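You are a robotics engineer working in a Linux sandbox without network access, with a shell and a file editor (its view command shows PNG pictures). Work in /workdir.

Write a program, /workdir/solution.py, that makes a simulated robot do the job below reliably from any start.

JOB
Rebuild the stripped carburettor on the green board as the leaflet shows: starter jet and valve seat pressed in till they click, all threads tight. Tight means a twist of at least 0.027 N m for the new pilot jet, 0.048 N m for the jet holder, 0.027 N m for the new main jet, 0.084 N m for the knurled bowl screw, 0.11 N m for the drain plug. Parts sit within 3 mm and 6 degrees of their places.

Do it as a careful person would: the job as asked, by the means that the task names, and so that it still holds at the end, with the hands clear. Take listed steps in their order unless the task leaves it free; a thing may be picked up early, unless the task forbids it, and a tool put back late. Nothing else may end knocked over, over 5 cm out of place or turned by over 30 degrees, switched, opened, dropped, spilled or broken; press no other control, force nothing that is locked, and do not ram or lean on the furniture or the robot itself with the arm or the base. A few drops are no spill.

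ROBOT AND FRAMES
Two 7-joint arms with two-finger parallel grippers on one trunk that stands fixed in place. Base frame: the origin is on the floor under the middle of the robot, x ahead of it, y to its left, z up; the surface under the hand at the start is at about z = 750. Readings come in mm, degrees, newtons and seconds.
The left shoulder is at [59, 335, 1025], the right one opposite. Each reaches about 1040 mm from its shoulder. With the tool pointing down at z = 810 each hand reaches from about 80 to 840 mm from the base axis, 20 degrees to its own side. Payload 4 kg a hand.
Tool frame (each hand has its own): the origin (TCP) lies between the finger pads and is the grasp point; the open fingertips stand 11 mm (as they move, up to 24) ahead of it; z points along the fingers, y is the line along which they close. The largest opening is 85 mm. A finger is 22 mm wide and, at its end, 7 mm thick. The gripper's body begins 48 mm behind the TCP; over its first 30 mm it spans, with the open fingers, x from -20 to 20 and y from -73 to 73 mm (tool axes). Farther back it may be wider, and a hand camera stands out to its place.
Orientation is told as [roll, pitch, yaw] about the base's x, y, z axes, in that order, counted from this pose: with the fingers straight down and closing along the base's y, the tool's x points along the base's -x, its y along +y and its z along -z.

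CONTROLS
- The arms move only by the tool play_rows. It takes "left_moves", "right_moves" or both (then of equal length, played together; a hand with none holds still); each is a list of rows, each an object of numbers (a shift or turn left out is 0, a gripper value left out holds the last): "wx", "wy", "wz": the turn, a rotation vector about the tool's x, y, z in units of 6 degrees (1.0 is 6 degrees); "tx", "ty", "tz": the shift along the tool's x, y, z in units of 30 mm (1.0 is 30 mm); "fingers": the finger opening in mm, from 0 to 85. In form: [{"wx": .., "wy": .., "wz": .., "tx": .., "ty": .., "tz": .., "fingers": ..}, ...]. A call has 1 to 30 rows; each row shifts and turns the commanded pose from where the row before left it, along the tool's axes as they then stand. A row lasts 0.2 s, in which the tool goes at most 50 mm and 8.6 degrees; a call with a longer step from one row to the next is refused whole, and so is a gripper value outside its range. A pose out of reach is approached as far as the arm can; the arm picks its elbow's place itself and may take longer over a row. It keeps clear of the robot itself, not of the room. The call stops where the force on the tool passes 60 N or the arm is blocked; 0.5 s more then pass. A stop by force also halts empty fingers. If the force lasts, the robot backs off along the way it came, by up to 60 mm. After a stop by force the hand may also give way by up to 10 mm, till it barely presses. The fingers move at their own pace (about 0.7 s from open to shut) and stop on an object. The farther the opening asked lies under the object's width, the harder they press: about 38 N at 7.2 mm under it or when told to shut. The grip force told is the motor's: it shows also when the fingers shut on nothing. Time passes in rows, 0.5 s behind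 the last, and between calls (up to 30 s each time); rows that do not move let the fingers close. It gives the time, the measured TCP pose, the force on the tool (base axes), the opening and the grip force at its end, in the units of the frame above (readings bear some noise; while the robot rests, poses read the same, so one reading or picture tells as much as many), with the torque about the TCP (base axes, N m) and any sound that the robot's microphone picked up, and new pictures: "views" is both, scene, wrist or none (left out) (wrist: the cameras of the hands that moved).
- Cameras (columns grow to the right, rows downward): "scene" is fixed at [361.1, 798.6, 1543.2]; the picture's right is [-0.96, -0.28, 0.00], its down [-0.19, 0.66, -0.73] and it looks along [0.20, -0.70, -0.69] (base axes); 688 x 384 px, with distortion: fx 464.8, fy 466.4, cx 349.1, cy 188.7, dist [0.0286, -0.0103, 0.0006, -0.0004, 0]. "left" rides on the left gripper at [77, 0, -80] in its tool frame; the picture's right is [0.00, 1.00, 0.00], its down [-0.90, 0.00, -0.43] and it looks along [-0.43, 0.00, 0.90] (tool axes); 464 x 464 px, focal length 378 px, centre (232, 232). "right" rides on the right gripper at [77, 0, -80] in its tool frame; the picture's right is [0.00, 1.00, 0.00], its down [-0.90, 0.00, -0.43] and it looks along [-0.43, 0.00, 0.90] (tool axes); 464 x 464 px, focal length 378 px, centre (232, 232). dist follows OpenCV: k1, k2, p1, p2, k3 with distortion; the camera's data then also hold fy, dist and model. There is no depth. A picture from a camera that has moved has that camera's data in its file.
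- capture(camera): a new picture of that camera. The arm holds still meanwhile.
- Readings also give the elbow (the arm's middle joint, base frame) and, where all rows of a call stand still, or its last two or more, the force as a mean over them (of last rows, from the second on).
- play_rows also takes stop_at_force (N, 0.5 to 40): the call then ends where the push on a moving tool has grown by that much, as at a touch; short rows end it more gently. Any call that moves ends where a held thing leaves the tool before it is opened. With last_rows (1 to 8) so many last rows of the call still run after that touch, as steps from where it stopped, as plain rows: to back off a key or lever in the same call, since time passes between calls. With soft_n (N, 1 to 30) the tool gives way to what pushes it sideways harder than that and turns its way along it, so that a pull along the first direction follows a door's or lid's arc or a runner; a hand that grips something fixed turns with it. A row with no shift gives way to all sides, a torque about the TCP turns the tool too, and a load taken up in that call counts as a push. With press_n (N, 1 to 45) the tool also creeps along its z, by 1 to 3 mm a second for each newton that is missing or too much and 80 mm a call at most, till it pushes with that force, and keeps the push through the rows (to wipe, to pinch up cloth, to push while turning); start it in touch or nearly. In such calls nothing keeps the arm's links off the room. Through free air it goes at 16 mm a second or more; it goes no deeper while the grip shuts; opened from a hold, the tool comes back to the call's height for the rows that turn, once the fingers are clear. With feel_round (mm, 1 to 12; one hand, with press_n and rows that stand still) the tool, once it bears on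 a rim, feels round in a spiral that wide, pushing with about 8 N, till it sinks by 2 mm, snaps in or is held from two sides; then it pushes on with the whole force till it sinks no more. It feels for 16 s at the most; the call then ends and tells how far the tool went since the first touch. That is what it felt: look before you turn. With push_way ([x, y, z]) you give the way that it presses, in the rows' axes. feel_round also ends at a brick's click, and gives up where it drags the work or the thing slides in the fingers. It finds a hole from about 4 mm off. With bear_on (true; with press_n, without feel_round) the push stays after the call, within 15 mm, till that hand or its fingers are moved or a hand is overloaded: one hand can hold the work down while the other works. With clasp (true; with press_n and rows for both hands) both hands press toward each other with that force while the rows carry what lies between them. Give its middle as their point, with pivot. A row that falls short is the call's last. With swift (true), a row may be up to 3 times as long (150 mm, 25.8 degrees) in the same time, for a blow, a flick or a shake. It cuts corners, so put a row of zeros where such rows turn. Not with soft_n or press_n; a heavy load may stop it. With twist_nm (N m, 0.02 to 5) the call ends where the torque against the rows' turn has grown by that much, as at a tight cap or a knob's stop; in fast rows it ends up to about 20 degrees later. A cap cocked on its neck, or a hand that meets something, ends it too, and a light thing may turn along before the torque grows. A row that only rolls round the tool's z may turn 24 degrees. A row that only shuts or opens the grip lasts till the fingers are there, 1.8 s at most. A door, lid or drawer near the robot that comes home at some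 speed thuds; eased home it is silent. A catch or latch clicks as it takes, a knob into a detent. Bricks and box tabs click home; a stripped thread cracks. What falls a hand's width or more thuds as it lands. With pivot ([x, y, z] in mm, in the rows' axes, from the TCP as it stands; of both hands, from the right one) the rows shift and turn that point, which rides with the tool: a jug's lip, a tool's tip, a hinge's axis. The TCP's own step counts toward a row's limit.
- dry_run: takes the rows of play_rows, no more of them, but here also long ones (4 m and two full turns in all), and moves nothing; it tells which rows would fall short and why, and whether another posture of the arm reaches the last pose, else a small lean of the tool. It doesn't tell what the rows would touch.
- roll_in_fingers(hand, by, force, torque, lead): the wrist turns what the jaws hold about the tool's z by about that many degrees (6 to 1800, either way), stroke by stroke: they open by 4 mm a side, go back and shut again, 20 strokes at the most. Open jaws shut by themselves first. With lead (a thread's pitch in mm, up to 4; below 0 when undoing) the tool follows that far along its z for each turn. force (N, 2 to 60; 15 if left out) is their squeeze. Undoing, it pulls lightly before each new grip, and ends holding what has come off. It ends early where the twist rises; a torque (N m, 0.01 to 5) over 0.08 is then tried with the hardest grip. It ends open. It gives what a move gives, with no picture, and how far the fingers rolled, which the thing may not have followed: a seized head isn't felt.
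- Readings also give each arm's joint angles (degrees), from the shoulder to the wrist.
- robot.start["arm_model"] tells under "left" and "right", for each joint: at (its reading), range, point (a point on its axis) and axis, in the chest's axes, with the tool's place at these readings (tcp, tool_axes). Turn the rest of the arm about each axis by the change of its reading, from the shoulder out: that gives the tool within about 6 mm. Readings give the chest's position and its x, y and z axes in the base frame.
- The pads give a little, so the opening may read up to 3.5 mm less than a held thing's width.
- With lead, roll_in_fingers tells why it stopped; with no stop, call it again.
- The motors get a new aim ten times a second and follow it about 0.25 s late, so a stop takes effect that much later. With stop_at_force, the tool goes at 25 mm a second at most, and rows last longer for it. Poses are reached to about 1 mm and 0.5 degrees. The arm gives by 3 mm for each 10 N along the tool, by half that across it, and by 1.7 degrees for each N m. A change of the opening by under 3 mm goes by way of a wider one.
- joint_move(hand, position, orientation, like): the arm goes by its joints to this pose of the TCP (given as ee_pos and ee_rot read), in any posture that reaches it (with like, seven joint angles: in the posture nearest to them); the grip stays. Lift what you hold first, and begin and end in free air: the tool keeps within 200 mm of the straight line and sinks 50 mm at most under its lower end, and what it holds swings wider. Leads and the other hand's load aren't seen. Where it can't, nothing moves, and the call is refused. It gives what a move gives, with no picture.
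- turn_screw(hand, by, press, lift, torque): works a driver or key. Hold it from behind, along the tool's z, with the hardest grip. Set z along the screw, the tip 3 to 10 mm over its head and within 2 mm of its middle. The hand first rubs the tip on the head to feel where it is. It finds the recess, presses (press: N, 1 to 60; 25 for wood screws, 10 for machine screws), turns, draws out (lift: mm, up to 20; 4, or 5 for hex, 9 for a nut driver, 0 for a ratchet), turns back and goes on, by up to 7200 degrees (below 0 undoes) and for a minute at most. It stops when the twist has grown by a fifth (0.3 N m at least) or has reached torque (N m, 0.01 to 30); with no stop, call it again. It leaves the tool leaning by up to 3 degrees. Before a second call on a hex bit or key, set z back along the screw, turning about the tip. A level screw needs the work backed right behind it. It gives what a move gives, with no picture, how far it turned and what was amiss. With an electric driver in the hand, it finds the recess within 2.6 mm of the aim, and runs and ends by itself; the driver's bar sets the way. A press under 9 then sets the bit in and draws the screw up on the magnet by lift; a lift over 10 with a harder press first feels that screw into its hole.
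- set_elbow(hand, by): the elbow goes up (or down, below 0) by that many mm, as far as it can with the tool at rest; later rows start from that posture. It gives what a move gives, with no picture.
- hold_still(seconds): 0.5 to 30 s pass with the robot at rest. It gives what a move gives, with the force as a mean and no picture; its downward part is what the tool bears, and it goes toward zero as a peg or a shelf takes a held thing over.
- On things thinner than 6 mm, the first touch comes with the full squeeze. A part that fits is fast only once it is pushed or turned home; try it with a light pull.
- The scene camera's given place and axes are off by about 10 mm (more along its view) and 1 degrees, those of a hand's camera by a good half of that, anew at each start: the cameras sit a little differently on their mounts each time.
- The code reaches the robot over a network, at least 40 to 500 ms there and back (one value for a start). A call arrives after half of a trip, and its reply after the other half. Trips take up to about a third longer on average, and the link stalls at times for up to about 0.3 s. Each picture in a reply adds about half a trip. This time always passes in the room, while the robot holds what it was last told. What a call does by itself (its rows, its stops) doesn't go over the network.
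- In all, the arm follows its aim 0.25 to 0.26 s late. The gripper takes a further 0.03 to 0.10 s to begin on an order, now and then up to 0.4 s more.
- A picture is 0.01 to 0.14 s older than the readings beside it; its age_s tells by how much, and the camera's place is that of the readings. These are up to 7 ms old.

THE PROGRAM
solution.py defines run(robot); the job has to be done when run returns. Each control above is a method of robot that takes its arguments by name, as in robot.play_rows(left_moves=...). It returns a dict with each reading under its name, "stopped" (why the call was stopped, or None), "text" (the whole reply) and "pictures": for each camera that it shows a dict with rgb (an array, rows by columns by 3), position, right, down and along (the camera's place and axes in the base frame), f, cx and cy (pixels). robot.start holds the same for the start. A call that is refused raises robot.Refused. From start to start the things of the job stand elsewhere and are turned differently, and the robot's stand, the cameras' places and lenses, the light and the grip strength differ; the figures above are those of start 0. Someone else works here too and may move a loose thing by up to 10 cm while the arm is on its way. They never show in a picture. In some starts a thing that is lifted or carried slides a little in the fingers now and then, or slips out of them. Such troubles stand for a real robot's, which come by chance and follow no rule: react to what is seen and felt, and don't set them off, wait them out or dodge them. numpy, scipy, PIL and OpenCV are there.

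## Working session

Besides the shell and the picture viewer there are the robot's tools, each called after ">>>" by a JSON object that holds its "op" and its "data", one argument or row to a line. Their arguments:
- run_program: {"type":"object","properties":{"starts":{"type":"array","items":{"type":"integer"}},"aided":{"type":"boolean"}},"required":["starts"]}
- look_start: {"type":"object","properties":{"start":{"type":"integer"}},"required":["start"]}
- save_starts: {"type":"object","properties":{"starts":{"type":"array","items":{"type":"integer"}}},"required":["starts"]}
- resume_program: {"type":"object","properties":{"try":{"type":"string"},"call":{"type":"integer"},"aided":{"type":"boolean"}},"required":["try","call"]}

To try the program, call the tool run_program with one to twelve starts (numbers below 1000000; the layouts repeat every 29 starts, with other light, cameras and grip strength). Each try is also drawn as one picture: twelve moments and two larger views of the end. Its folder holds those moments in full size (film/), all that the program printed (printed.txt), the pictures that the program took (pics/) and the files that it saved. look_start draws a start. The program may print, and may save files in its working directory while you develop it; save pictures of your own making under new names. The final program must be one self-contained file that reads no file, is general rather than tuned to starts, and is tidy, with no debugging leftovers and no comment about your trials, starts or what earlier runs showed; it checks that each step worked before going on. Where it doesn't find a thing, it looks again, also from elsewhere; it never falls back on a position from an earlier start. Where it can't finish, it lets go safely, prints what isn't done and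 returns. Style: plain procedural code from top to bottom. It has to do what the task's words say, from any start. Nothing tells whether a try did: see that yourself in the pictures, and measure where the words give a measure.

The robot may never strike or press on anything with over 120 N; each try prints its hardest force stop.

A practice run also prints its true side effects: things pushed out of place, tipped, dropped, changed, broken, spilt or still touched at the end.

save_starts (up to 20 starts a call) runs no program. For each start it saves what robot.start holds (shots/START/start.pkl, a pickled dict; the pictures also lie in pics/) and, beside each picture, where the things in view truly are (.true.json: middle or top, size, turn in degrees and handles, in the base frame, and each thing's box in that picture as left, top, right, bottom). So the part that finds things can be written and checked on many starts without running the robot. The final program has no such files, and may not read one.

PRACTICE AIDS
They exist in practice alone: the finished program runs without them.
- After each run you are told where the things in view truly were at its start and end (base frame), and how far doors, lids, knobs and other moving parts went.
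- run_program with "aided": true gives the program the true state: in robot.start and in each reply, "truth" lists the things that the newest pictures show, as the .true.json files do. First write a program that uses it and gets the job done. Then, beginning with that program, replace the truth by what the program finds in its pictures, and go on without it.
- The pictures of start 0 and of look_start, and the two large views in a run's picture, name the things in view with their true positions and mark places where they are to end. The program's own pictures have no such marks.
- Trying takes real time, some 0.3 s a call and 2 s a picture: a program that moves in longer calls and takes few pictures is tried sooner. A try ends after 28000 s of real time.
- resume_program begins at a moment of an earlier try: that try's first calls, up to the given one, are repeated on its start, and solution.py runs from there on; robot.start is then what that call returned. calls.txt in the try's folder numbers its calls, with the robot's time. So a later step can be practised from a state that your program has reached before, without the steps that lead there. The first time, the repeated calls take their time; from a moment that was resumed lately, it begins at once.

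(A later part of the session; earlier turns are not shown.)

```bash
cd /workdir; cat src/60_travel.py src/70_plan.py
```

```text
# ---------------------------------------------------------------- what stands where, and ways around it

def assembly(apart_from=None):
    """The body with those of the fitted parts that can be seen."""
    names = list(state["fitted"])
    names = names[names.index("float bowl"):] if "float bowl" in names else names
    return joined(BODY, *[placed(SHAPES[name], state["fitted"][name]) for name in names if name != apart_from])


def fixtures(apart_from=None):
    body = solids_at(assembly(apart_from), state["body"]) if state["body"] is not None else []
    return solids_at(RACKS, state["board"]) + body


def loose_solids(apart_from=None):
    return [solid for name, guess in likeliest(state["guesses"]).items() if name != apart_from
            for solid in solids_at(SHAPES[name], guess["pose"])]


def obstacles(apart_from=None):
    return solids_at(joined(SLAB, SURROUNDINGS), state["board"]) + fixtures(apart_from) + loose_solids(apart_from)


def raised(hand, pose):
    """The pose, lifted till the hand and its load are above everything on the board."""
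    corners = [block_solid(*block)["corners"] for block in gripper_blocks(0)]
    if state["held"]:
        corners.append(apply(state["held"]["grip"], corners_of(state["held"]["name"])))
    return leaned(hand, shifted(pose, max(SAFE_Z - apply(pose, np.vstack(corners))[:, 2].min(), 0) * Z))


def travel(hand, goal, fingers=None):
    """Go to the goal: straight if the hand is empty and the way is clear, else up, across and down."""
    if state["busy"] not in (None, hand):
        park(state["busy"])
    state["busy"] = hand
    gaps, solids = (opening(hand), fingers or opening(hand)), obstacles()
    if not state["held"] and all(clearance(pose, gap, solids) > 8 for pose in way_through(hand, [goal], 25) for gap in gaps):
        move(hand, goal, fingers=fingers)
    else:
        move(hand, raised(hand, tool(hand)))
        move(hand, raised(hand, goal), goal, fingers=fingers)


def park(hand):
    """Take the hand aside, and the arm back to its plain posture if it has strayed from that."""
    place = np.array([400.0, 540.0 * SIDE[hand], 1010.0])
    yaw = heading(place - state["shoulder"][hand]) + 90 * SIDE[hand]
    move(hand, raised(hand, tool(hand)))
    joints = np.array(state["now"][hand + "_joint angles"])
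    if joints[1] > 0 and joints[5] > 0 and abs(joints[[0, 2, 4]]).max() < 100:
        move(hand, frame(place, pointing_down(yaw)))
    else:
        move(hand, leaned(hand, shifted(tool(hand), 60 * Z)))
        call("joint_move", hand=hand, position=place.tolist(), orientation=[0.0, 0.0, wrap(yaw)],
             like=[-30.0, 20.0, 0.0, 90.0, 0.0, 70.0, 90.0])
    state["busy"] = None


# ---------------------------------------------------------------- looking

def calibrate(hand, view):
    """Find how the camera sits on the hand, from this view and one with the fingers nearly shut."""
    set_fingers(hand, 20)
    pair = [view, look(hand)]
    mount, match = mount_from_fingers(pair)
    if match > 0.7:
        state["mount"][hand], state["calibration"][hand] = mount, pair


def survey(distance=300, around=None):
    """Pictures of the board and the bench beside it, or of the part of them around a point."""
    views, inset = [], 0.6 * (300 - distance)
    for hand in sorted(HANDS, key=lambda hand: hand != state["busy"]):
        ys = SIDE[hand] * np.arange(0.185 * distance, 420, 0.385 * distance)
        for x, y, far in [(-inset, y, False) for y in ys[::-1]] + [(inset - 30, y, True) for y in ys]:
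            point = apply(state["board"], [x, y, 0])
            if around is not None and abs(point[1] - around[1]) > 140:
                continue
            yaw = 180 if far else SIDE[hand] * max(0, SIDE[hand] * heading(point - state["shoulder"][hand]) + 22)
            solids, poses = obstacles(), [aimed(hand, point, yaw, d) for d in range(distance, 301, 20)]
            travel(hand, next((pose for pose in poses if clearance(pose, 85, solids) > 12), poses[-1]), 85)
            views.append(look(hand))
            if hand not in state["calibration"] and abs(y) < 200:
                calibrate(hand, views[-1])
    return views


def look_closely(points, hiding, distance=165):
    """Two pictures of the points, from two sides, past the solids that could hide them."""
    point, solids, hand = points.mean(0), obstacles(), state["busy"]
    if hand is None or stretch(hand, frame(point + 70 * Z, TOOL_DOWN)) > ARM_REACH + (30 if point[2] > 830 else -30):
        hand = nearest_hand(point)
    azimuth, present = heading(point - state["shoulder"][hand]), present_wrist_turn(hand)
    hiding = [solid for solid in hiding if (np.c_[points, -np.ones(len(points))] @ solid["planes"].T).max(1).min() > 0.5]
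    for farther, lean in product((0, 35, 85, 135), (0, 20)):
        poses = {u: aimed(hand, point, azimuth + u, distance + farther, lean) for u in range(30, 331, 20)}
        good = [u for u, pose in poses.items() if reachable(hand, pose) and clearance(pose, 85, solids) > 10
                and not hidden(points, apply(pose, CAMERA_PLACE), hiding, 0).any()]
        pairs = [(0.3 * abs(a - present) + abs(abs(a - b) - 80), a, b) for a, b in product(good, good) if abs(a - b) >= 40]
        if pairs:
            views = []
            for u in min(pairs)[1:]:
                travel(hand, poses[u], 85)
                views.append(look(hand))
            return views
    raise Trouble("there is no free sight of the place")


def find_body():
    for distance in (300, 260):
        views = survey(distance)
        state["board"], _ = fit_board(views, board_from_colour(views))
        pose, match = body_from_survey(views, assembly())
        if match > 0.28:
            state["body"] = pose
            return views
    raise Trouble("the carburettor's body was not found")


def refit_body(views, apart_from=None, others=()):
    """Refine the body's pose; it is taken to have been pushed only if that fits clearly better."""
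    shape, starts = assembly(apart_from), [state["body"]]
    stayed = fit_pose(views, shape, state["body"], [0.5, 0.5, 0.1, 0.02, 0.02, 0.5], (2.5, 1.5, 1.5), others)
    if stayed[1] < 0.45:
        slid = [slide_pose(views, shape, state["body"] @ frame(rotation=turn(spin * Z)), 22, 2, 2.5, others)
                for spin in range(-24, 25, 3)]
        starts += [pose for pose, _ in sorted(slid, key=lambda fit: -fit[1])[:2]]
    pushed = max((fit_pose(views, shape, pose, [3, 3, 0.1, 0.02, 0.02, 3], (8, 5, 3, 2, 1.5), others) for pose in starts),
                 key=lambda fit: fit[1])
    pose, match = pushed if pushed[1] > stayed[1] + 0.05 else stayed
    if match < 0.25:
        raise Trouble("the body is not where it was")
    state["body"] = pose


def look_at_body():
    views = look_closely(apply(state["body"], [[0, 0, DECK + 20]]), [], 200)
    refit_body(views)
    return views


def unfitted():
    return [name for name in PLACES if name not in state["fitted"]]


def forget(name, pose):
    """Drop all guesses at the place where this part is thought to be."""
    state["guesses"] = [guess for guess in state["guesses"] if not same_place(guess, {"name": name, "pose": pose})]


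def remember(name, pose, spread=None):
    """Note where the part should be. With a spread, a close look also tries this very pose."""
    state["guesses"].append({"name": name, "pose": pose, "merit": 1.0, "known": spread or name in RACKED and RACK_SPREAD})


def inspect(guess):
    """Replace the guesses at this place by what a close look shows there."""
    name, pose = guess["name"], guess["pose"]
    spot, large = centre(name, pose), size_of(name) > 20
    forget(name, pose)
    hiding = fixtures() + loose_solids()
    state["guesses"].append(guess)
    points = spot + np.array([[0, 0, 10], [0, 0, 25]] if large else [[0, 0, 0], [0, 0, 4]])
    try:
        views = look_closely(points, hiding, 200 if large else 165)
    finally:
        forget(name, pose)
    others, found = fixtures(), []
    if guess.get("known"):
        pose = slide_pose(views, SHAPES[name], pose, 8, 1, 1.5, others)[0]
        merit, pose = refine(views, name, pose, guess["known"], others)
        found.append({"name": name, "pose": pose, "merit": merit + 0.3 * (merit > 0.3), "known": guess["known"]})
    kinds = [name] if large or name in RACKED else [kind for kind in unfitted() if kind not in RACKED and kind not in LARGE]
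    for toppled in (False, True):
        if not any(guess["merit"] > 0.55 for guess in found):
            found += [guess for kind in kinds for guess in recognise(views, kind, [spot], 9 if large else 6, toppled, others)]
    state["guesses"] += [dict(guess, close=True) for guess in found
                         if guess["merit"] > (0.28 if guess["name"] == "float needle" else 0.34)]


def searches(around):
    """Views to search, with the levels and the point to search around: near that point first, then everywhere."""
    yield [], (), None
    if around is not None:
        yield survey(240, around), (0, 10), around
        if np.linalg.norm((around - state["body"][:3, 3])[:2]) < 150:
            yield look_at_body(), (DECK + 41 * ("float bowl" in state["fitted"]),), state["body"][:3, 3]
    yield survey(300), (0,), None
    yield survey(200), (0, 10), None


def find(name):
    """The part's pose from a close look. If it is not where it was thought to be, search again, wider and closer."""
    last, around = likeliest(state["guesses"]).get(name), state["lost"]
    if around is None and last and last["merit"] > 0.45:
        around = centre(name, last["pose"])
    for guess in state["guesses"]:
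        guess["close"] = False
    for views, levels, point in searches(around):
        for level in levels:
            search(views, [name], fixtures(), level, point)
        for _ in range(6):
            guess = likeliest(state["guesses"]).get(name)
            if guess is None:
                break
            if guess.get("close"):
                state["lost"] = None
                return guess["pose"]
            inspect(guess)
    raise Trouble("it was not found")


# ---------------------------------------------------------------- planning grips
# A hold is the tool's pose in the part's frame. In the frame of a part that lies on its side, x points up.

def home(name, foot=None):
    """The part's pose in the body's frame when it is home, or on its way there with its foot at this height."""
    (x, y), *_, final = PLACES[name]
    foot = final if foot is None else foot
    if name == COLLAR:
        return frame((foot, 0, BARREL_Z), turn(180 * Z) @ LYING)
    pose = frame((x, y, DECK + foot))
    if name != "float bowl" and "float bowl" in state["fitted"]:
        return state["fitted"]["float bowl"] @ inverse(home("float bowl")) @ pose
    return pose


def spins(pose, period):
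    return [pose @ frame(rotation=turn(spin * Z)) for spin in range(0, 360, period)]


def upright_hold(name, lean, offset, rise=0.0):
    width, point, _ = GRIPS[name]
    axes = pointing_down(0, lean)
    rise += max(11 * np.sin(np.radians(abs(lean))) - 1.5, 0)
    return frame(point + rise * Z - axes @ [offset, 0, fingertip(width)], axes)


def sideways_hold(name, lean, height):
    """The fingers just clear of the ground on which the part lies, and end at this height over its foot."""
    width, axes = GRIPS[name][0], pointing_down(0, lean)
    corners = np.array([(x, 0, fingertip(width)) for x in (-11, 11)]) @ axes.T
    return frame(np.array([max(1 - width / 2, -4), 0, height]) - corners.min(0), axes)


def fitting_holds(name):
    """The holds with which the part can be put in its place, each with a cost."""
    width, point, offset = GRIPS[name]
    if name == COLLAR:
        return [(abs(lean - 65) / 10 + (7 - depth) / 2, hold) for depth, lean in product((7, -2), (73, 65, 55, 45, 30))
                for hold in spins(frame(rotation=pointing_down(0, lean)) @ frame((depth - fingertip(width)) * Z), 180)]
    leans = (0,) if name in PRESSED or name in THREADS and name not in SCREWS else (0, -10, 10, -20, 20)
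    holds = [(abs(lean) / 5, upright_hold(name, lean, side)) for lean in leans for side in {offset, -offset}]
    if name in SCREWS:
        holds += [(lean / 5, hold) for lean in (45, 55, 65) for hold in spins(sideways_hold(name, lean, 47), 180)]
    if point[2] < 0:
        holds.append((9, upright_hold(name, 0, 0, 0.5 - point[2])))
    return [(cost, turned(hold, spin * Z, point)) for cost, hold in holds for spin in range(0, SYMMETRY.get(name, 1), 180)]


def lies_of(name, pose):
    """The poses in which the part looks the same as in this one."""
    if name == COLLAR and abs(pose[2, 2]) > 0.5:
        return spins(pose @ frame(rotation=turn(180 * X * (pose[2, 2] < 0))), 15)
    if abs(pose[2, 2]) > 0.5:
        return spins(pose, SYMMETRY.get(name, 15))
    lie = pose @ frame(rotation=turn(heading(pose[2, :2]) * Z))
    return [lie, lie @ frame(rotation=turn(180 * X))] if name == COLLAR else [lie]


def open_width(name):
    return GRIPS[name][0] * (1.16 if SYMMETRY.get(name) == 60 else 1) + (12 if size_of(name) > 24 else 6)


def on_body(pose):
    return pose[2, 3] > BOARD_Z + 60


def lift_of(name, pose):
    return (60 if name in SCREWS else 25) * (way_out(name) if on_body(pose) else Z)


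def best_poses(poses, gaps, solids, way, preferred_turn=None):
    """For each hand the cost of the best of these tool poses, and that pose. The hand comes and goes by this way."""
    best = {}
    for pose in poses:
        hands = [hand for hand in HANDS if reachable(hand, pose, 2) and reachable(hand, shifted(pose, way))]
        if hands:
            near = near_line(solids, pose[:3, 3], apply(pose, -300 * Z), 120)
            room = min(clearance(pose, gap, near) for gap in gaps)
            for hand in hands if room > 0.3 else ():
                turning = abs(wrist_turn(hand, pose) - (preferred_turn or present_wrist_turn(hand)))
                cost = 8 / min(room + 1, 9) + turning / (60 if preferred_turn else 300) + max(stretch(hand, pose) - 690, 0) / 20
                best[hand] = min(best.get(hand, (np.inf, None)), (cost, pose), key=lambda option: option[0])
    return best


def over_fingertips(name, target, hold):
    """The target, raised by as much as the fingertips stand out under the part."""
    tips = apply(target @ hold, [(x, 0, fingertip(GRIPS[name][0])) for x in (-11, 11)])
    return shifted(target, max(apply(target, corners_of(name))[:, 2].min() - tips[:, 2].min(), 0) * Z)


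def plan(name, pose, targets, holds, way=25 * Z, preferred_turn=None):
    """The best way to take the part from its pose to one of the targets, or None."""
    solids, width, lift, options = obstacles(name), GRIPS[name][0], lift_of(name, pose), []
    for cost, hold in sorted(holds, key=lambda hold: hold[0]):
        if options and cost > min(option["cost"] for option in options) - 2.5:
            break
        picks = best_poses([lie @ hold for lie in lies_of(name, pose)], (width, open_width(name)), solids, lift)
        puts = best_poses([over_fingertips(name, target, hold) @ hold for target in targets if picks],
                          (width, width + 4), solids, way, preferred_turn)
        options += [{"cost": cost + picks[hand][0] + puts[hand][0] + 0.5 * (hand != state["busy"]), "hand": hand, "name": name,
                     "pick": picks[hand][1], "target": puts[hand][1] @ inverse(hold), "grip": inverse(hold), "lift": lift}
                    for hand in picks.keys() & puts.keys()]
    return min(options, key=lambda option: option["cost"], default=None)


def way_out(name):
    return state["body"][:3, 0] if name == COLLAR else Z


def plan_fitting(name, pose):
    body, (_, mouth, _, held, _) = state["body"], PLACES[name]
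    if name not in RACKED and pose[2, 2] < 0.85:
        return None
    period = 360 if name == COLLAR else SYMMETRY[name] if SYMMETRY.get(name, 0) > 60 else 15
    rolled = name in THREADS and name not in SCREWS and not GRIPS[name][2]
    lowest = held if name in PRESSED or name in THREADS else held + 3.2
    return plan(name, pose, spins(body @ home(name, lowest), period), fitting_holds(name),
                (mouth - lowest + 6) * way_out(name), 335 if rolled else None)


def free_places(name, reserved=()):
    """A few poses on or beside the board with room around the part, the handiest for both arms first."""
    (x0, y0, _), (x1, y1, _) = corners_of(name).min(0), corners_of(name).max(0)
    column, solids, scored, places = blocks((x0, x1, y0, y1, 0, 100)), fixtures() + loose_solids(name), [], []
    stands = [solid for pose in (state["body"], *reserved) for solid in solids_at(STAND, pose)]
    for x, y, yaw in product(range(-105, 106, 15), range(-360, 361, 15), (0, 90) if name in LARGE else (0,)):
        spot = grounded(apply(state["board"], [x, y, 0])) + Z
        pose = frame(spot, state["board"][:3, :3] @ turn(yaw * Z))
        solid = solids_at(column, pose)[0]
        apart = separation(solid, stands) + size_of(name) / 2
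        if apart > 48 and (on_board(solid["corners"], 4).all() or not on_board(solid["corners"], -20).any()):
            room = separation(solid, near_line(solids, spot, spot, 100))
            reach = max(np.linalg.norm(spot - shoulder) for shoulder in state["shoulder"].values())
            if room > 14:
                scored.append((max(reach, 700) - 3 * min(room, 35) - 2 * min(apart, 80), pose))
    for _, pose in sorted(scored, key=lambda pair: pair[0]):
        if all(np.linalg.norm(pose[:3, 3] - other[:3, 3]) > 40 for other in places):
            places.append(pose)
    return places[:8]


def plan_relay(name, pose, reserved=()):
    """A way to put the part down again: off the reserved places, or so that it is a step nearer to being fitted."""
    places, length = free_places(name, reserved), np.ptp(corners_of(name)[:, 2])
    if pose[2, 2] < -0.5:
        toppling = [(rise, frame(rotation=turn(180 * X)) @ upright_hold(name, 0, offset, rise + 2 - length - GRIPS[name][1][2]))
                    for offset in (-6, 6) for rise in (0, 2)]
        targets = [resting(name, turn(yaw * Z) @ turn(125 * Y), place[:3, 3], place[2, 3] + 1)
                   for place in places[:2] for yaw in range(0, 360, 30)]
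        return plan(name, pose, targets, toppling)
    standing = [(abs(lean) / 8 + abs(offset) / 4 + rise / 2, upright_hold(name, lean, offset, rise - abs(lean) / 10))
                for lean, offset, rise in product((0, -15, 15, -30, 30), (0, -5, 5, -8, 8), (0, 2.5))]
    righting = [(abs(lean - 30) / 10, hold) for lean in (30, 40, 50)
                for hold in spins(sideways_hold(name, lean, min(length - 7.5 - lean / 4, 1)), 180)]
    sideways = [(abs(lean - 90) / 10 + abs(shift) / 4, hold) for lean in (90, 75, 105) for shift in (0, -4, 4, -8, 8)
                for hold in spins(sideways_hold(name, lean, length * 0.6 - 10 + shift), 180)]
    for place in places:
        if reserved or plan_fitting(name, place):
            way = plan(name, pose, spins(place, 180 if name in LARGE else 15), standing if pose[2, 2] > 0.5 else righting)
            if way:
                return way
    for place in places if pose[2, 2] < 0.5 else ():
        targets = [resting(name, turn(yaw * Z) @ LYING, place[:3, 3], place[2, 3]) for yaw in range(0, 360, 30)]
        way = plan(name, pose, [target for target in targets if plan(name, target, spins(places[0], 15), righting[:2])], sideways)
        if way:
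            return way
    return None


def crowded(body):
    """The loose parts that the hand cannot get at when the body stands at this pose."""
    solids = solids_at(joined(STAND, blocks((-55, 68, -32, 32, 0, DECK + 40))), body)
    return {name for name, guess in likeliest(state["guesses"]).items()
            if np.linalg.norm(guess["pose"][:3, 3] - body[:3, 3]) < 170 and name != COLLAR and guess["pose"][2, 2] > 0.8
            and not any(clearance(lie @ upright_hold(name, lean, 0), open_width(name), solids) > 2
                        for lean in ((0,) if name in RACKED else (0, 15, -15)) for lie in lies_of(name, guess["pose"]))}


def workable(body, spare):
    """Whether the hands reach all places on the body when it stands at this pose."""
    def reach(hands, name):
        point = apply(body @ home(name), GRIPS[name][1] + 28 * Z)
        return any(stretch(hand, frame(point, TOOL_DOWN)) < ARM_REACH - spare for hand in hands)

    collar = [body @ home(COLLAR, 85) @ hold for _, hold in fitting_holds(COLLAR)[2:6]]
    return (reach(["right"], "drain plug") and all(reach(HANDS, name) for name in (*PRESSED, *THREADS))
            and any(reachable("right", pose, spare) for pose in collar))


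def plan_body_move():
    """The way, just over the board, to a near workable pose of the body, and the loose parts that stand in it."""
    body, options, best = state["body"], [], (np.inf, None, None)
    points = {name: apply(guess["pose"], corners_of(name)) for name, guess in likeliest(state["guesses"]).items()}
    racks = np.vstack([apply(state["board"], RACKS["edges"][:, :3]), *[points.pop(name) for name in RACKED if name in points]])
    stuck = crowded(body) | set(RACKED)

    def room(pose, among):
        return (abs(apply(inverse(pose), among)[:, :2]) - [60, 55]).max(1).min()

    def free(way, among, at_end):
        return room(way[-1], among) > at_end and min(room(pose, among) for pose in way) > min(room(body, among) - 1, 6)

    for x, y in product(range(-180, 81, 10), range(-200, 201, 10)):
        place = body[:3, 3] + [x, y, 0]
        left, right = (np.linalg.norm((place - state["shoulder"][hand])[:2]) for hand in HANDS)
        if on_board(place, 62) and right < 690:
            options += [(np.hypot(x, y) + abs(spin) + 60 * (left > 675), x, y, spin) for spin in range(-150, 151, 15)]
    for cost, x, y, spin in sorted(options):
        if cost > best[0]:
            break
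        way = [frame(body[:3, 3] + [s * x, s * y, 0], turn(s * spin * Z) @ body[:3, :3]) for s in np.linspace(0.125, 1, 8)]
        if free(way, racks, 8) and workable(way[-1], 10):
            blockers = {name for name in points if not free(way, points[name], 16)}
            if cost + 70 * len(blockers) < best[0] and not (blockers := blockers | crowded(way[-1])) & stuck:
                cost += sum(70 + size_of(name) for name in blockers)
                best = min(best, (cost, way, sorted(blockers)), key=lambda option: option[0])
    return best[1:]
```

```bash
cd /workdir; cat src/80_handle.py
```

```text
# ---------------------------------------------------------------- taking and putting

def advance(hand, way, distance, force=5.0):
    """Go this far along the way, the last of it slowly. Returns whether something was touched."""
    local, quick = tool(hand)[:3, :3].T @ way, int(max(distance - 8, 0) // 3)
    slow = int((distance - 3 * quick) // 1.2) + 1
    return play(hand, [row(3 * local)] * quick + [row((distance - 3 * quick) / slow * local)] * slow, stop_at_force=force)


def rise(hand, height):
    move(hand, leaned(hand, shifted(tool(hand), height * Z)))


def has_hold(hand, name):
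    return max(GRIPS[name][0] - 5, 1.5) < opening(hand) < open_width(name) - 3


def see_grip(view, spread, slides=(0,)):
    """Find how the held part sits in the fingers: within the spread of where it was taken, or slid down from there."""
    name, taken = state["held"]["name"], state["held"]["taken"]
    if not has_hold(view["hand"], name):
        raise Trouble("it has slipped out of the fingers")
    local = dict(view, nominal=inverse(view["tool"]) @ view["nominal"], mount=None,
                 gripper=solids_at(blocks(*finger_blocks(view["gap"])), np.eye(4)))
    pivot = frame(apply(inverse(taken), (fingertip(view["gap"]) - 4) * Z))
    shape, fits = placed(SHAPES[name], inverse(pivot)), []
    for slide in slides:
        start = shifted(taken @ pivot, -slide * view["tool"][2, :3])
        pose, match = fit_pose([local], shape, start, [*spread, 0.4, 2, 0.5], (4, 3, 2, 1.5))
        fits.append((match - 0.04 * (slide > 0), pose @ inverse(pivot)))
    match, pose = max(fits, key=lambda fit: fit[0])
    if match > 0.25:
        straight = size_of(name) < 20 and angle_between(pose[:3, 2], taken[:3, 2]) < 4
        state["held"]["grip"] = frame(pose[:3, 3], taken[:3, :3]) if straight else pose


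def take(way):
    """Go down from above the part, grip it and lift it."""
    hand, name, goal = way["hand"], way["name"], way["pick"]
    origin, up = goal @ way["grip"], unit(way["lift"])
    if not advance(hand, -up, 24, 7):
        settle(hand, goal, 0.6)
    elif (tool(hand) - goal)[:3, 3] @ up > 2.5:
        raise Trouble("the fingers met something on their way down")
    set_fingers(hand, 0)
    forget(name, origin)
    if not has_hold(hand, name):
        state["empty"].append(centre(name, origin))
        raise Trouble("the fingers did not get it")
    view = look(hand)
    grip = shifted(way["grip"], (inverse(view["tool"]) @ goal)[:3, 3] * [1, 0, 1])
    state["held"] = {"name": name, "taken": grip, "grip": grip, "origin": origin}
    see_grip(view, [1, 0.5, 0.3 if abs(goal[2, 2]) > 0.98 else 1.0])
    state["held"]["taken"] = state["held"]["grip"]
    move(hand, shifted(goal, way["lift"]))


def pick_up(name, planner):
    """Find the part and take it by the planner's way. A last look tells whether it was moved in the meantime."""
    doubted = np.zeros((4, 4))
    for _ in range(4):
        pose = find(name)
        way = planner(pose)
        if way is None:
            raise Trouble(f"there is no way to get at the {name}")
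        hand, above = way["hand"], shifted(way["pick"], 25 * unit(way["lift"]))
        travel(hand, above, open_width(name))
        settle(hand, above, 0.7)
        merit, _ = refine([look(hand)], name, pose, [1, 1, 0.3, 1, 1, 1], fixtures() + loose_solids(name))
        if merit > 0.3 or np.linalg.norm((pose - doubted)[:3, 3]) < 3:
            take(way)
            return way
        doubted = pose
    raise Trouble(f"the {name} does not stay in its place")


def release(hand):
    name = state["held"]["name"]
    state["held"] = None
    set_fingers(hand, open_width(name) - 1.5)
    rise(hand, 25)


def put_down(hand, target):
    name, lift = state["held"]["name"], lift_of(state["held"]["name"], target)
    above = leaned(hand, shifted(target @ inverse(state["held"]["grip"]), lift))
    travel(hand, above)
    settle(hand, above, 0.7)
    advance(hand, -unit(lift), np.linalg.norm(lift) + 4)
    pose = target if name in RACKED else tool(hand) @ state["held"]["grip"]
    release(hand)
    remember(name, pose)


def let_go():
    """Put back what the hand holds, or note where it was lost; then take the hand up."""
    hand, held = state["busy"], state["held"]
    if hand:
        call("hold_still", seconds=1.0)
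        if held and has_hold(hand, held["name"]):
            put_down(hand, held["origin"])
        elif held:
            state["lost"] = centre(held["name"], tool(hand) @ held["grip"])
            if np.linalg.norm((state["lost"] - centre(held["name"], held["origin"]))[:2]) < 30:
                remember(held["name"], held["origin"])
        state["held"] = None
        if state["now"][hand + "_grip_force"] > 2:
            set_fingers(hand, opening(hand) + 7)
        move(hand, raised(hand, tool(hand)))


def carry_body(way):
    """Take the body by its flange and carry it along the way, just over the board."""
    options = []
    for hand, hold in product(HANDS, spins(frame((DECK - 12 + fingertip(62)) * Z, TOOL_DOWN), 180)):
        poses = [pose @ hold for pose in (state["body"], *way)]
        turns = np.array([wrist_turn(hand, pose) for pose in poses])
        if abs(turns - 180).max() < 166 and abs(np.diff(turns)).max() < 90:
            options.append((max(stretch(hand, pose) for pose in poses), hand, [leaned(hand, pose) for pose in poses]))
    if not options:
        raise Trouble("the wrist cannot turn the body that far")
    _, hand, poses = min(options, key=lambda option: option[0])
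    travel(hand, leaned(hand, shifted(poses[0], 40 * Z)), 85)
    move(hand, shifted(poses[0], 15 * Z))
    if advance(hand, -Z, 15, 7):
        raise Trouble("the fingers met something beside the body's flange")
    settle(hand, poses[0], 1.0)
    set_fingers(hand, 0)
    if not 56 < opening(hand) < 66:
        raise Trouble("the fingers did not get the body's flange")
    move(hand, *[shifted(pose, 8 * Z) for pose in poses], poses[-1], step=12)
    set_fingers(hand, 80)
    rise(hand, 45)
    state["body"] = way[-1]
    look_at_body()


def make_room():
    """Bring the body to where the hands can work on it and get at the parts around it."""
    for _ in range(5):
        if workable(state["body"], 4) and not crowded(state["body"]):
            return
        way, blockers = plan_body_move()
        if way is None:
            return
        for name in blockers:
            relay = pick_up(name, lambda pose: plan_relay(name, pose, way))
            put_down(relay["hand"], relay["target"])
        if not blockers:
            carry_body(way)


def fetch(name):
    """Take the part so that it can be fitted, by way of other spots if it stands badly for that."""
    for _ in range(4):
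        way = pick_up(name, lambda pose: plan_fitting(name, pose) or plan_relay(name, pose))
        if on_body(way["target"]):
            return way
        put_down(way["hand"], way["target"])
    raise Trouble("it could not be stood up")


# ---------------------------------------------------------------- fitting

def insert(way):
    """Bring the held part over its place, correct by what the camera shows, and feel it in."""
    hand, name, held = way["hand"], way["name"], state["held"]
    _, mouth, inside, lowest, _ = PLACES[name]
    spin = (inverse(state["body"] @ home(name)) @ way["target"])[:3, :3]
    stages = [mouth + 3, *[inside + 5] * (mouth - inside > 17), lowest - 2]

    def goal(foot, aside=(0, 0)):
        return state["body"] @ home(name, foot) @ frame((*aside, 0), spin) @ inverse(held["grip"])

    travel(hand, leaned(hand, goal(mouth + 20)))
    for attempt, aside in enumerate([(0, 0)] * 4 + [*ring(1.6, sides=4), (0, 0), *ring(3, sides=5)]):
        view = look(hand)
        see_grip(view, [0.3, 0.5, 0.7], (0, 2, 4, 6))
        refit_body([view], None, solids_at(SHAPES[name], view["tool"] @ held["grip"]))
        move(hand, goal(mouth + 3, aside))
        for start, end in zip(stages, stages[1:]):
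            settle(hand, goal(start, aside), 0.4)
            if advance(hand, -way_out(name), start - end, 12 if name == COLLAR else 5):
                break
        x, y, foot = (inverse(state["body"] @ home(name, 0)) @ tool(hand) @ held["grip"])[:3, 3]
        if foot < inside and (np.hypot(x, y) < 0.9 or inside < mouth - 1 or attempt > 2) and has_hold(hand, name):
            return
        move(hand, goal(mouth + 6, aside), step=10)
    raise Trouble("it does not go in")


def press_on(name, force):
    """Press on the part's top with the shut fingertips. Returns whether they met it at the right height."""
    top, solids = state["body"] @ home(name) @ frame(corners_of(name)[:, 2].max() * Z), obstacles(name)
    options = [(cost + abs(x) / 20 + abs(y) / 5 + (hand != state["busy"]), hand, pose)
               for x, y in product((0, -3, 3, -6, 6), (0, -2, 2))
               for hand, (cost, pose) in best_poses([spun @ frame((x, y, fingertip(0) - 0.5), TOOL_DOWN) for spun in spins(top, 15)],
                                                    (0,), solids, 20 * Z).items()]
    if not options:
        raise Trouble(f"there is no room to press on the {name}")
    _, hand, pose = min(options, key=lambda option: option[0])
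    travel(hand, shifted(pose, 20 * Z), 0)
    settle(hand, shifted(pose, 9 * Z), 0.6)
    advance(hand, -Z, 10, 3)
    play(hand, [row()] * 8, press_n=force)
    height = tool(hand)[2, 3] - pose[2, 3]
    rise(hand, 25)
    return -2 < height < 3


def press_home(name):
    """Press the part till it has clicked in, and not popped out since."""
    for force in (8, 14, 22):
        down = press_on(name, force)
        if down and state["unlatched"] <= 0:
            return True
    return down


def press_again():
    """A pop tells that a pressed part has come out of its catch. The valve seat can be pressed through its needle."""
    fitted = state["fitted"]
    names = ["float needle" if "float needle" in fitted else "valve seat"] * ("twin float" not in fitted) + ["starter jet"]
    for force, name in product((10, 14, 18), names):
        if state["unlatched"] > 0 and name in fitted and "float bowl" not in fitted:
            press_on(name, force)
    if state["unlatched"] > 0:
        print("A pressed part may not be in its catch.")


def stroke(hand, name, sweep, pivot, twist):
    """Shut the fingers and turn the part, following its thread. Returns the degrees turned and whether the twist rose."""
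    count, before = int(np.ceil(sweep / (8 if pivot else 23.5))), present_wrist_turn(hand)
    rows = [row(THREADS[name][0] * sweep / 360 / count * Z, sweep / count * Z)] * count
    options = {key: value for key, value in (("pivot", pivot), ("twist_nm", twist)) if value}
    stopped = play(hand, [row(fingers=0)] + rows, **options)
    return before - present_wrist_turn(hand), stopped


def turning_pose(hand, name, foot):
    """The tool's pose for turning the part: midway through a short stroke, or at the start of a long one."""
    axis, offset = state["body"] @ home(name, foot), GRIPS[name][2]
    if not offset:
        return min((spun @ upright_hold(name, 0, 0) for spun in spins(axis, 5)), key=lambda pose: abs(wrist_turn(hand, pose) - 340))
    poses = [spun @ upright_hold(name, 0, side) for spun, side in zip(spins(axis, 180), (offset, -offset))]
    return min((pose for pose in poses if abs(wrist_turn(hand, pose) - 180) < 125),
               key=lambda pose: abs(wrist_turn(hand, pose) - present_wrist_turn(hand)))


def short_stroke(hand, name, pose, twist):
    """Grip anew and turn the part by as much as its neighbours leave room for."""
    axis, gap = (state["body"] @ home(name))[:3, 3], open_width(name) - 1
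    if abs(wrap(yaw_of(pose) - yaw_of(tool(hand)))) > 45:
        set_fingers(hand, gap)
        rise(hand, 25)
        move(hand, shifted(pose, 25 * Z))
        settle(hand, shifted(pose, 25 * Z))
    move(hand, pose, turned(pose, 33 * Z, axis), first=[row(fingers=gap)])
    settle(hand, turned(pose, 33 * Z, axis), 0.8)
    return stroke(hand, name, 66, [*map(float, apply(inverse(pose), axis)[:2]), 0.0], twist)


def long_stroke(hand, name, point, twist):
    """Open, roll the wrist back by whole sixths of a turn, grip anew at this point and turn the part."""
    back = 60 * max((345 - present_wrist_turn(hand)) // 60, 0)
    count = int(np.ceil(back / 23.5))
    play(hand, [row(fingers=open_width(name) - 1)] + [row(rotation=-back / max(count, 1) * Z)] * count)
    settle(hand, frame(point, pointing_down(yaw_of(tool(hand)))), 0.8)
    return stroke(hand, name, min(300, present_wrist_turn(hand) - 12), None, twist)


def screw_home(name):
    """Turn the part stroke by stroke. Returns whether it is tight: the twist has stopped strokes in a row early."""
    final, (pitch, degrees, twist), offset = PLACES[name][-1], THREADS[name], GRIPS[name][2]
    hand, early, aside = state["busy"], 0, np.zeros(3)
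    if state["held"]:
        pivot, state["held"] = [*map(float, state["held"]["grip"][:2, 3]), 0.0], None
        state["turned"], _ = stroke(hand, name, min(24 if offset else 230, present_wrist_turn(hand) - 12), pivot, None)
    else:
        hand = min(HANDS, key=lambda other: stretch(other, turning_pose(other, name, final)) > ARM_REACH - 4 or 0.5 * (other != hand))
        pose = turning_pose(hand, name, final + 5)
        travel(hand, leaned(hand, shifted(pose, 20 * Z)), open_width(name) - 1)
        settle(hand, leaned(hand, shifted(pose, 20 * Z)))
        move(hand, pose)
    tight, most = False, max(state["turned"], degrees) + 900
    while not tight and state["turned"] < most:
        to_go = degrees - state["turned"]
        pose = turning_pose(hand, name, final + max(pitch * to_go / 360 - 0.5, 0.4))
        limit = twist if to_go > -300 else 0.75 * twist
        if offset:
            done, stopped = short_stroke(hand, name, pose, limit if to_go < 350 else None)
        else:
            done, stopped = long_stroke(hand, name, pose[:3, 3] + aside, limit)
            pull = np.array(state["now"][hand + "_contact_force"]) * [1, 1, 0]
            aside += 0.2 * pull * (1 - 3 / max(np.linalg.norm(pull), 3))
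        if opening(hand) < GRIPS[name][0] / 2:
            break
        state["turned"] += done
        early = (early + 1 if done < 50 else 1) if stopped else 0
        tight = early >= (2 if to_go - done < 100 else 5)
    set_fingers(hand, open_width(name) - 1)
    rise(hand, 25)
    return tight


def see_fitted(name):
    """Look at the part's place. Returns the merit of the best fit there and that pose."""
    final, large = PLACES[name][-1], size_of(name) > 24 and name not in SCREWS
    top = apply(state["body"] @ home(name), corners_of(name)[:, 2].max() * Z)
    views = look_closely(top[None], [] if large else fixtures(name), 200 if large else 165)
    refit_body(views, name, solids_at(SHAPES[name], state["body"] @ home(name)))
    return fit_at_place(views, name)


def fit_at_place(views, name):
    final, large = PLACES[name][-1], size_of(name) > 24 and name not in SCREWS
    spread, others = [1.5, 1.5, 1.5, 3, 3, 3] if large else [0.5, 0.5, 1.5, 1, 1, 15], solids_at(assembly(name), state["body"])
    tries = [spun for higher in (0, 2.5, 5) for spun in spins(state["body"] @ home(name, final + higher), 20)
             [:3 if SYMMETRY.get(name) == 60 else 1]]
    tries += [pose @ frame((x, y, 0)) for pose in tries[1:] for x, y in ring(6, sides=4) if large]
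    return max((refine(views, name, pose, spread, others) for pose in tries), key=lambda fit: fit[0])


def check_fitted(name):
    """Whether the part is seen at home. If it is missing, or lies askew and cannot be driven home, it counts as loose again."""
    merit, pose = see_fitted(name)
    miss = inverse(state["body"] @ home(name)) @ pose
    if merit > 0.2 and np.linalg.norm(miss[:3, 3]) < 2.5 and angle_between(miss[:3, 2], Z) < 5:
        state["fitted"][name] = home(name) @ frame(miss[:3, 3] * [1, 1, 0], turn(yaw_of(miss) * Z))
        return True
    if merit <= 0.2 or name not in (*THREADS, *PRESSED):
        del state["fitted"][name]
        state["lost"] = pose[:3, 3]
        if merit > 0.2:
            remember(name, pose, [1, 1, 1, 3, 3, 3])
    return False


def recover(name):
    """After a trouble: free the hand, find the body again, and see whether a part that was lost has dropped into its place."""
    let_go()
    try:
        look_at_body()
    except Trouble:
        find_body()
    place = (state["body"] @ home(name))[:3, 3]
    if state["lost"] is not None and np.linalg.norm((state["lost"] - place)[:2]) < 20 and see_fitted(name)[0] > 0.45:
        state["fitted"][name], state["turned"], state["lost"] = home(name), 0.0, None


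def fit_part(name):
    """Fit the part and check it. Returns whether it is home."""
    troubled, state["unlatched"], state["lost"] = False, int(name in PRESSED), None
    for _ in range(8):
        try:
            if troubled:
                recover(name)
            if (troubled or not state["fitted"]) and "drain plug" not in state["fitted"]:
                make_room()
            troubled = False
            if name not in state["fitted"]:
                insert(fetch(name))
                state["fitted"][name], state["turned"] = home(name), 0.0
                if name in SCREWS or name not in THREADS:
                    release(state["busy"])
            firm = press_home(name) if name in PRESSED else screw_home(name) if name in THREADS else True
            if check_fitted(name) and firm:
                press_again()
                return True
            print(f"The {name} is not home yet.")
        except Trouble as trouble:
            print(f"Trouble with the {name}: {trouble}.")
            troubled = True
    return False


def run(robot):
    begin(robot)
    to_do = list(PLACES)
    try:
        state["board"] = board_from_colour([make_view(robot.start["pictures"][hand], hand, tool(hand), opening(hand))
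                                            for hand in HANDS])
        park("right")
        state["busy"] = "left"
        views = find_body()
        for name, pose in RACKED.items():
            remember(name, state["board"] @ pose)
        search(views, [name for name in SIGHTING if name not in RACKED], fixtures() + loose_solids())
        while to_do and fit_part(to_do[0]):
            to_do.pop(0)
    except Trouble as trouble:
        print(f"Giving up: {trouble}.")
    try:
        let_go()
        if state["busy"]:
            park(state["busy"])
    except Trouble as trouble:
        print(f"The hand could not be taken aside: {trouble}.")
    print("Not fitted: " + ", ".join(to_do) + "." if to_do else "The carburettor is rebuilt.")
```

```bash
cd /workdir; cat src/dev_log.py; cat lg; cat v; cat /tmp/s.py; cat /tmp/q.py; cat tools/dev.py
```

```text
# ---- development harness
import os, time, pickle, builtins, traceback
np.set_printoptions(suppress=True, precision=1, linewidth=200)
START=int(os.getcwd().split('start')[-1]) if '_start' in os.getcwd() else 0
PICS=[]; TRUTH={}; T0=time.time()
TN={'stripped carburettor body':'body','washed float bowl':'float bowl','new pilot jet':'pilot jet','float valve seat':'valve seat','new main jet':'main jet','bowl gasket':'gasket','float bowl':'clutter'}
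def log(*a):
    with open('log.txt','a') as f: f.write('%6.1f '%state['now']['t']+' '.join(str(x) for x in a)+'\n')
def print(*a):
    builtins.print('%.0f'%state['now']['t'],*a); log('PRINT',*a)
def wrapd(name,after=None,before=None):
    f=globals()[name]
    def g(*a,**k):
        if before: before(*a,**k)
        r=f(*a,**k)
        if after: after(r,*a,**k)
        return r
    globals()[name]=g
def tcentre(name):
    t=TRUTH.get(name); return None if t is None else (np.array(t['centre']),t['tilt'],t['yaw'])
_call=call
def call(name,**a):
    t0=time.time(); s0=state['now']['t']; r=_call(name,**a)
    with open('times.txt','a') as f: f.write('%s %.2f %.2f\n'%(name,time.time()-t0,state['now']['t']-s0))
    if r.get('heard'): log('   HEARD',r['heard'])
    st=r.get('stopped')
    if st and 'as much as was asked' not in st and 'twist_nm' not in a: log('   STOP',st[:200])
    t=r.get('truth')
    for x in (t['things'] if isinstance(t,dict) else t or []): TRUTH[TN.get(x['name'],x['name'])]=x
    if name=='capture':
        p=r['pictures'][a['camera']]; q={k:p[k] for k in('position','right','down','along','f','cx','cy')}; h=a['camera']
        PICS.append(dict(q,png=cv2.imencode('.png',p['rgb'])[1],tool=tool(h),hand=h,w=opening(h),t=state['now']['t'],truth=t,body=state['body'],board=state.get('board'),mount=dict(state['mount']),held=dict(state['held']) if state['held'] else None,fitted=dict(state['fitted']),guesses=list(state['guesses'])))
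    if name=='play_rows':
        h='left' if 'left_moves' in a else 'right'
        with open('joints.txt','a') as f: f.write('%s %.1f %s %s %s %s %s %s\n'%(h,r['t'],r[h+'_ee_pos'],r[h+'_ee_rot'],r[h+'_joint angles'],r[h+'_gripper_width'],r[h+'_contact_force'],r[h+'_torque']))
    return r
def F(h): return np.array(state['now'][h+'_contact_force'])
def rel(p): return (inverse(state['body'])@p)[:3,3]-DECK*Z
wrapd('calibrate',lambda r,h,v: log('calibrate',h,state['mount'][h]))
wrapd('survey',lambda r,*a: log('survey',a,len(r)))
wrapd('body_from_survey',lambda r,*a: log('body',r[0] is not None and (r[0][:3,3],round(yaw_of(r[0]))),'%.2f'%r[1],tcentre('body')))
def gl(G): return '; '.join('%s %.2f %s%s'%(g['name'],g['merit'],centre(g['name'],g['pose']),' T%.0f'%angle_between(g['pose'][:3,2],Z) if g['pose'][2,2]<.999 else '') for g in G)
wrapd('search',lambda r,v,names,o,*a: log('search #%d'%len(PICS),a[:1],gl(g for n,g in likeliest(state['guesses']).items() if n in names)))
wrapd('inspect',lambda r,g: log('inspect #%d'%len(PICS),g['name'],'->',gl(sorted([q for q in state['guesses'] if same_place(q,g)],key=lambda q:-q['merit'])[:3]),'| true',tcentre(g['name'])))
wrapd('carry_body',lambda r,w: log('carried',state['body'][:3,3]-w[-1][:3,3],'%.1f'%wrap(yaw_of(state['body'])-yaw_of(w[-1]))),lambda w: log('carry body',w[-1][:3,3]-state['body'][:3,3],'%.0f'%wrap(yaw_of(w[-1])-yaw_of(state['body']))))
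wrapd('take',None,lambda w: log('TAKE',w['name'],w['hand'],'hover %.2f'%LM[0],'cost %.1f lean %.0f u %.0f grip %s'%(w['cost'],angle_between(w['pick'][:3,2],-Z),wrist_turn(w['hand'],w['pick']),w['grip'][:3,3]),'-> relay %s'%w['target'][:3,3] if w['target'][2,3]<820 else ''))
import collections
FITS=collections.deque(maxlen=4); FIT=[]
def _fp(r,v,s,p,*a,**k): FITS.append((p,*r)); FIT[:]=FITS
wrapd('fit_pose',_fp)
def _g(r,v,*s):
    p0,p=state['held']['taken'],state['held']['grip']; m=' '.join('%.2f'%f[2] for f in FIT[-(4 if len(s)>1 else 1):]); h=v['hand']; n=state['held']['name']; t=tcentre(n)
    log('  grip #%d d %s tilt %.1f m %s w %.1f g %.0f'%(len(PICS),p[:3,3]-p0[:3,3],angle_between(p[:3,2],p0[:3,2]),m,opening(h),state['now'][h+'_grip_force']),t and 'true-est %s T%s'%(v['tool'][:3,:3].T@(t[0]-centre(n,v['tool']@state['held']['grip'])),t[1]))
wrapd('see_grip',_g)
_rb=refit_body
def refit_body(v,a=None,o=()):
    p0=state["body"]; FITS.clear()
    try: _rb(v,a,o)
    finally:
        p=state["body"]; log('  body #%d d %s %.1f m %.2f %.2f'%(len(PICS),(inverse(p0)@p)[:3,3],yaw_of(inverse(p0)@p),FIT[0][2],max(f[2] for f in FIT[1:])))
def _a(r,h,w,d,f=5):
    if state['held']: log('  advance',r,'foot',rel(tool(h)@state['held']['grip']) if tool(h)[2,3]>830 else (tool(h)@state['held']['grip'])[:3,3],'F',F(h))
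    elif r: log('  advance touched',F(h))
wrapd('advance',_a)
wrapd('press_on',lambda r,n,f: log('  pressed',n,f,r,PH[0]))
PH=[None]
wrapd('play',lambda r,h,rows,**o: 'press_n' in o and PH.__setitem__(0,(rel(tool(h)@frame(fingertip(0)*Z)),F(h))))
LM=[0]
wrapd('refine',lambda r,*a: LM.__setitem__(0,r[0]))
wrapd('release',None,lambda h: log('  release foot',rel(tool(h)@state['held']['grip']),F(h)))
ST=[]
def _s(r,h,n,sw,p,tw): ST.append('%.0f%s'%(r[0],'!' if r[1] else '')+('(%.2f)'%state['now'][h+'_torque'][2] if r[1] or abs(state['now'][h+'_torque'][2])>.035 else '')+('[F%.0f]'%np.linalg.norm(F(h)) if np.linalg.norm(F(h))>6 else '')); state['tot']=state.get('tot',0)+r[0]
wrapd('stroke',_s)
def _sh(r,n): log('  strokes',r,' '.join(ST),'total %.0f'%state.pop('tot',0)); ST.clear()
wrapd('screw_home',_sh)
def _f(r,n):
    m=inverse(state['body']@home(n))@r[1]; t=tcentre(n)
    log('  seen #%d'%len(PICS),n,'merit %.2f miss %s tilt %.1f yaw %.0f'%(r[0],m[:3,3],angle_between(m[:3,2],Z),yaw_of(m)),t and 'true miss %s T%s'%(state['body'][:3,:3].T@(t[0]-centre(n,state['body']@home(n))),t[1]))
wrapd('see_fitted',_f)
_run=run
def run(robot):
    c0=time.process_time()
    try: _run(robot)
    except Exception: log(traceback.format_exc()); builtins.print('CRASH')
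    log('end real %.0f cpu %.0f pics %d'%(time.time()-T0,time.process_time()-c0,len(PICS)))
    pickle.dump(dict(pics=PICS,start=robot.start),open('data.pkl','wb'))
#!/bin/sh
d=$(ls -d /workdir/runs/*_start$1 | tail -1)
echo "== $d"; cut -c1-${W:-260} $d/log.txt | sed 's/  */ /g; s/\[ /[/g; s/ \]/]/g; s/array//g'
exec(open('/workdir/tools/dev.py').read())
# usage: s.py START half pic:name ...
V=run_views(int(sys.argv[1])); half=int(sys.argv[2]); ims=[]
for a in sys.argv[3:]:
    i,_,n=a.partition(':'); v=at(V[int(i)]); n=n.replace('_',' ')
    if not n: ims.append(cv2.resize(np.uint8(v['rgb'][...,::-1]*255),(480,480))); cv2.putText(ims[-1],i,(2,14),0,.45,(0,255,255)); continue
    if n=='held': c=centre(state['held']['name'],v['tool']@state['held']['grip'])
    elif n in PLACES: c=centre(n,state['body']@home(n))
    elif n[0]=='@':
        t=v['p']['truth']; t=[x for x in (t['things'] if isinstance(t,dict) else t) if n[1:] in x['name']][0]; c=np.array(t['centre'],float); print(i,t['name'],t['centre'],t['tilt'],t['yaw'])
    else: c=np.array(eval(n),float)
    ims.append(draw(v,[],c,half=half,s=240/half,text=i))
k=min(4,len(ims)); ims+=[ims[0]*0]*(-len(ims)%k)
cv2.imwrite('/tmp/a.png',np.vstack([np.hstack(ims[j:j+k]) for j in range(0,len(ims),k)]))
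exec(open('/tmp/p.py').read().split("if __name__")[0])
def do(n,g,r):
    g['pose']=r['target']
    if -.9<g['pose'][2,2]<-.3: g['pose']=resting(n,turn(heading(g['pose'][:3,2])*Z)@turn(90*Y),g['pose'][:3,3],762)
    else: g['pose']=resting(n,g['pose'][:3,:3],centre(n,g['pose']),grounded(centre(n,g['pose']))[2])
    return '[%s%.0f %.0f>%.0f]'%(r['hand'][0].upper(),r['cost'],angle_between(r['pick'][:3,2],-Z),angle_between((r['target']@inverse(r['grip']))[:3,2],-Z))
for l in eval(sys.argv[1]):
    T=setup(l); out=[]; t0=time.time()
    if not workable(state['body'],4) or crowded(state['body']):
        way,bl=plan_body_move()
        if way is None: out.append('NO-BODY-MOVE')
        else:
            for n in bl:
                g=likeliest(state['guesses'])[n]; r=plan_relay(n,g['pose'],way); out.append('clear '+n+(do(n,g,r) if r else 'FAILED'))
            g=way[-1]
            out.append('move %s %.0f (%.0fs)'%(g[:2,3]-state['body'][:2,3],wrap(yaw_of(g)-yaw_of(state['body'])),time.time()-t0)); state['body']=g
    for n in PLACES:
        g=likeliest(state['guesses']).get(n); s=''
        for k in range(4):
            p=plan_fitting(n,g['pose'])
            if p: break
            r=plan_relay(n,g['pose'])
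            if not r: break
            s+=do(n,g,r)
        if s or not p or p['cost']>7: out.append('%s:%s%s'%(n.replace('float ','').replace('jet ','')[:3],s,'%s%.1f'%(p['hand'][0],p['cost']) if p else '-----'))
        state['guesses']=[x for x in state['guesses'] if x['name']!=n]; state['fitted'][n]=home(n)
    print(l,' '.join(out),'%.0fs'%(time.time()-t0),flush=True)
import time,sys,glob,pickle,json,os
sys.path.insert(0,'/workdir/tools')
for _f in sorted(glob.glob('/workdir/src/[0-9]*.py')): exec(compile(open(_f).read(),_f,'exec'))
from vw import tile
from truth import truth
np.set_printoptions(suppress=True,precision=2,linewidth=200)
class FakeRobot:
    def __init__(s,n): s.start=pickle.load(open(f'/workdir/shots/{n%29}/start.pkl','rb'))
def fake(n=0): begin(FakeRobot(n))
def load(path):
    P=pickle.load(open(path,'rb'))
    for h in HANDS: state['offsets'][h]=[]
    for rep in range(2):
        V=[dict(make_view(p,p['hand'],p['tool'] if 'tool' in p else frame(*p['tcp']),p['w']),name=p.get('name')) for p in P]
    return V
def draw(view,items,centre=None,half=40,s=5,others=(),text=None):
    if centre is None:
        centre=apply(items[0][1],np.vstack([b['corners'] for b in items[0][0]['solids']]).mean(0))
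    c=project(view,centre) if len(centre)==3 else np.array(centre,float)
    M=np.array([[s,0,(half-c[0])*s],[0,s,(half-c[1])*s]],float)
    im=cv2.warpAffine((view['rgb'][...,::-1]*255).astype(np.uint8),M,(int(2*half*s),)*2,flags=cv2.INTER_CUBIC)
    for shape,pose in items:
        e=shown_edges(view,shape,pose,others)
        for q in project(view,apply(pose,e[:,:3])):
            cv2.circle(im,tuple(int(v*16) for v in (M@np.r_[q,1])),14,(255,0,255),-1,cv2.LINE_AA,4)
    if text: cv2.putText(im,text,(2,14),0,.45,(0,255,255))
    return im
def mounts0():
    fake(0); state['mount']['left']=np.array([2.3,2.8,-0.1,0.27,-0.43,-0.06]); state['mount']['right']=np.array([5.2,1.1,-2.4,0.27,0.11,-0.2])
def opt(name,f,d,vs,pose,spread=[2,2,1,.01,.01,10],steps=(1,.5,.25),first=(8,5,3,2,1.5),reach=(1.5,)):
    d=np.array(d,float)
    pose,m=fit_pose(vs,f(d),pose,spread,first)
    for step in steps:
      for rep in range(2):
        for k in range(len(d)):
            for s in(-step,step):
                d2=d.copy(); d2[k]+=s
                p2,m2=fit_pose(vs,f(d2),pose,spread,reach)
                if m2>m+3e-4: d,pose,m=d2,p2,m2
    print(name,d,pose[:3,3],yaw_of(pose),angle_between(pose[:3,2],Z),round(m,2))
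    return d,pose
def fitdims(name,f,d,vs,pose,spread,dspread,reaches=(8,5,3,2,1.5,1.5)):
    vs=[v for v in vs if len(shown_edges(v,f(np.array(d,float)),pose))>12]
    """Gauss-Newton on dimensions and pose; edge rows must keep their count under small changes"""
    d=np.array(d,float); d0=d.copy(); ch=np.zeros(6); sp=np.r_[spread,dspread]
    for reach in reaches:
        sh=f(d); sh['edges']=np.c_[sh['edges'],np.arange(len(sh['edges']))]; P=nudged(pose,ch)
        F=[]
        for v in vs:
            e=shown_edges(v,sh,P); F.append((e[:,14].astype(int),e[:,13],*find_edges(v,e,P,reach)))
        def miss(E,P): return np.concatenate([((project(v,apply(P,E[q[0],:3]))-q[2])*q[3]).sum(1) for v,q in zip(vs,F)])
        m=miss(sh['edges'],P); J=[(miss(sh['edges'],nudged(pose,ch+c))-m)/.01 for c in .01*np.eye(6)]
        for k in range(len(d)):
            for s in(1e-4,-1e-4):
                E=f(d+s*np.eye(len(d))[k])['edges']
                if len(E)==len(sh['edges']) and abs(E[:,:3]-sh['edges'][:,:3]).max()<.01: J.append((miss(E,P)-m)/s); break
            else: J.append(0*m); print('stuck',k)
        J=np.array(J).T; L=np.concatenate([q[1] for q in F]); S=np.concatenate([q[4] for q in F]); x=np.zeros(len(sp))
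        for _ in range(4):
            w=np.sqrt(L)*S/(1+((m+J@x)/(reach/3))**2)
            x=np.linalg.solve(J.T*w@J+np.diag(sp**-2.),-np.r_[ch,d-d0]*sp**-2.-J.T@(w*m))
        ch+=x[:6]; d+=x[6:]
    P=nudged(pose,ch); print(name,d,P[:3,3],'yaw %.1f tilt %.1f'%(yaw_of(P),angle_between(P[:3,2],Z)),'match %.2f'%fit_pose(vs,f(d),P,spread,(1.5,))[1])
    return d,P
def run_views(d):
    d=sorted(glob.glob(f'/workdir/runs/*_start{d}'))[-1] if isinstance(d,int) else '/workdir/runs/'+d
    D=pickle.load(open(d+'/data.pkl','rb')); fake(0); P=D['pics']
    chest=np.array(D['start']['chest position']); state['shoulder']={h:chest+[59.,335.*SIDE[h],0] for h in HANDS}
    tiny=np.zeros((4,4,3),np.uint8)
    for p in P: make_view(dict(p,rgb=tiny),p['hand'],p['tool'],p['w'])
    class Lazy:
        def __len__(s): return len(P)+1
        def __getitem__(s,i):
            if isinstance(i,slice): return [s[k] for k in range(*i.indices(len(s)))]
            p=P[i-1]; v=dict(make_view(dict(p,rgb=cv2.imdecode(p['png'],1)),p['hand'],p['tool'],p['w']),p=p); state['offsets'][p['hand']].pop(); return v
    L=Lazy(); L.P=[None]+P
    return L
def at(v):
    p=v['p']; state.update(body=p['body'],board=p['board'],mount=p['mount'],held=p['held'],fitted=p['fitted'],guesses=list(p['guesses'])); return vcat: v: Is a directory
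```

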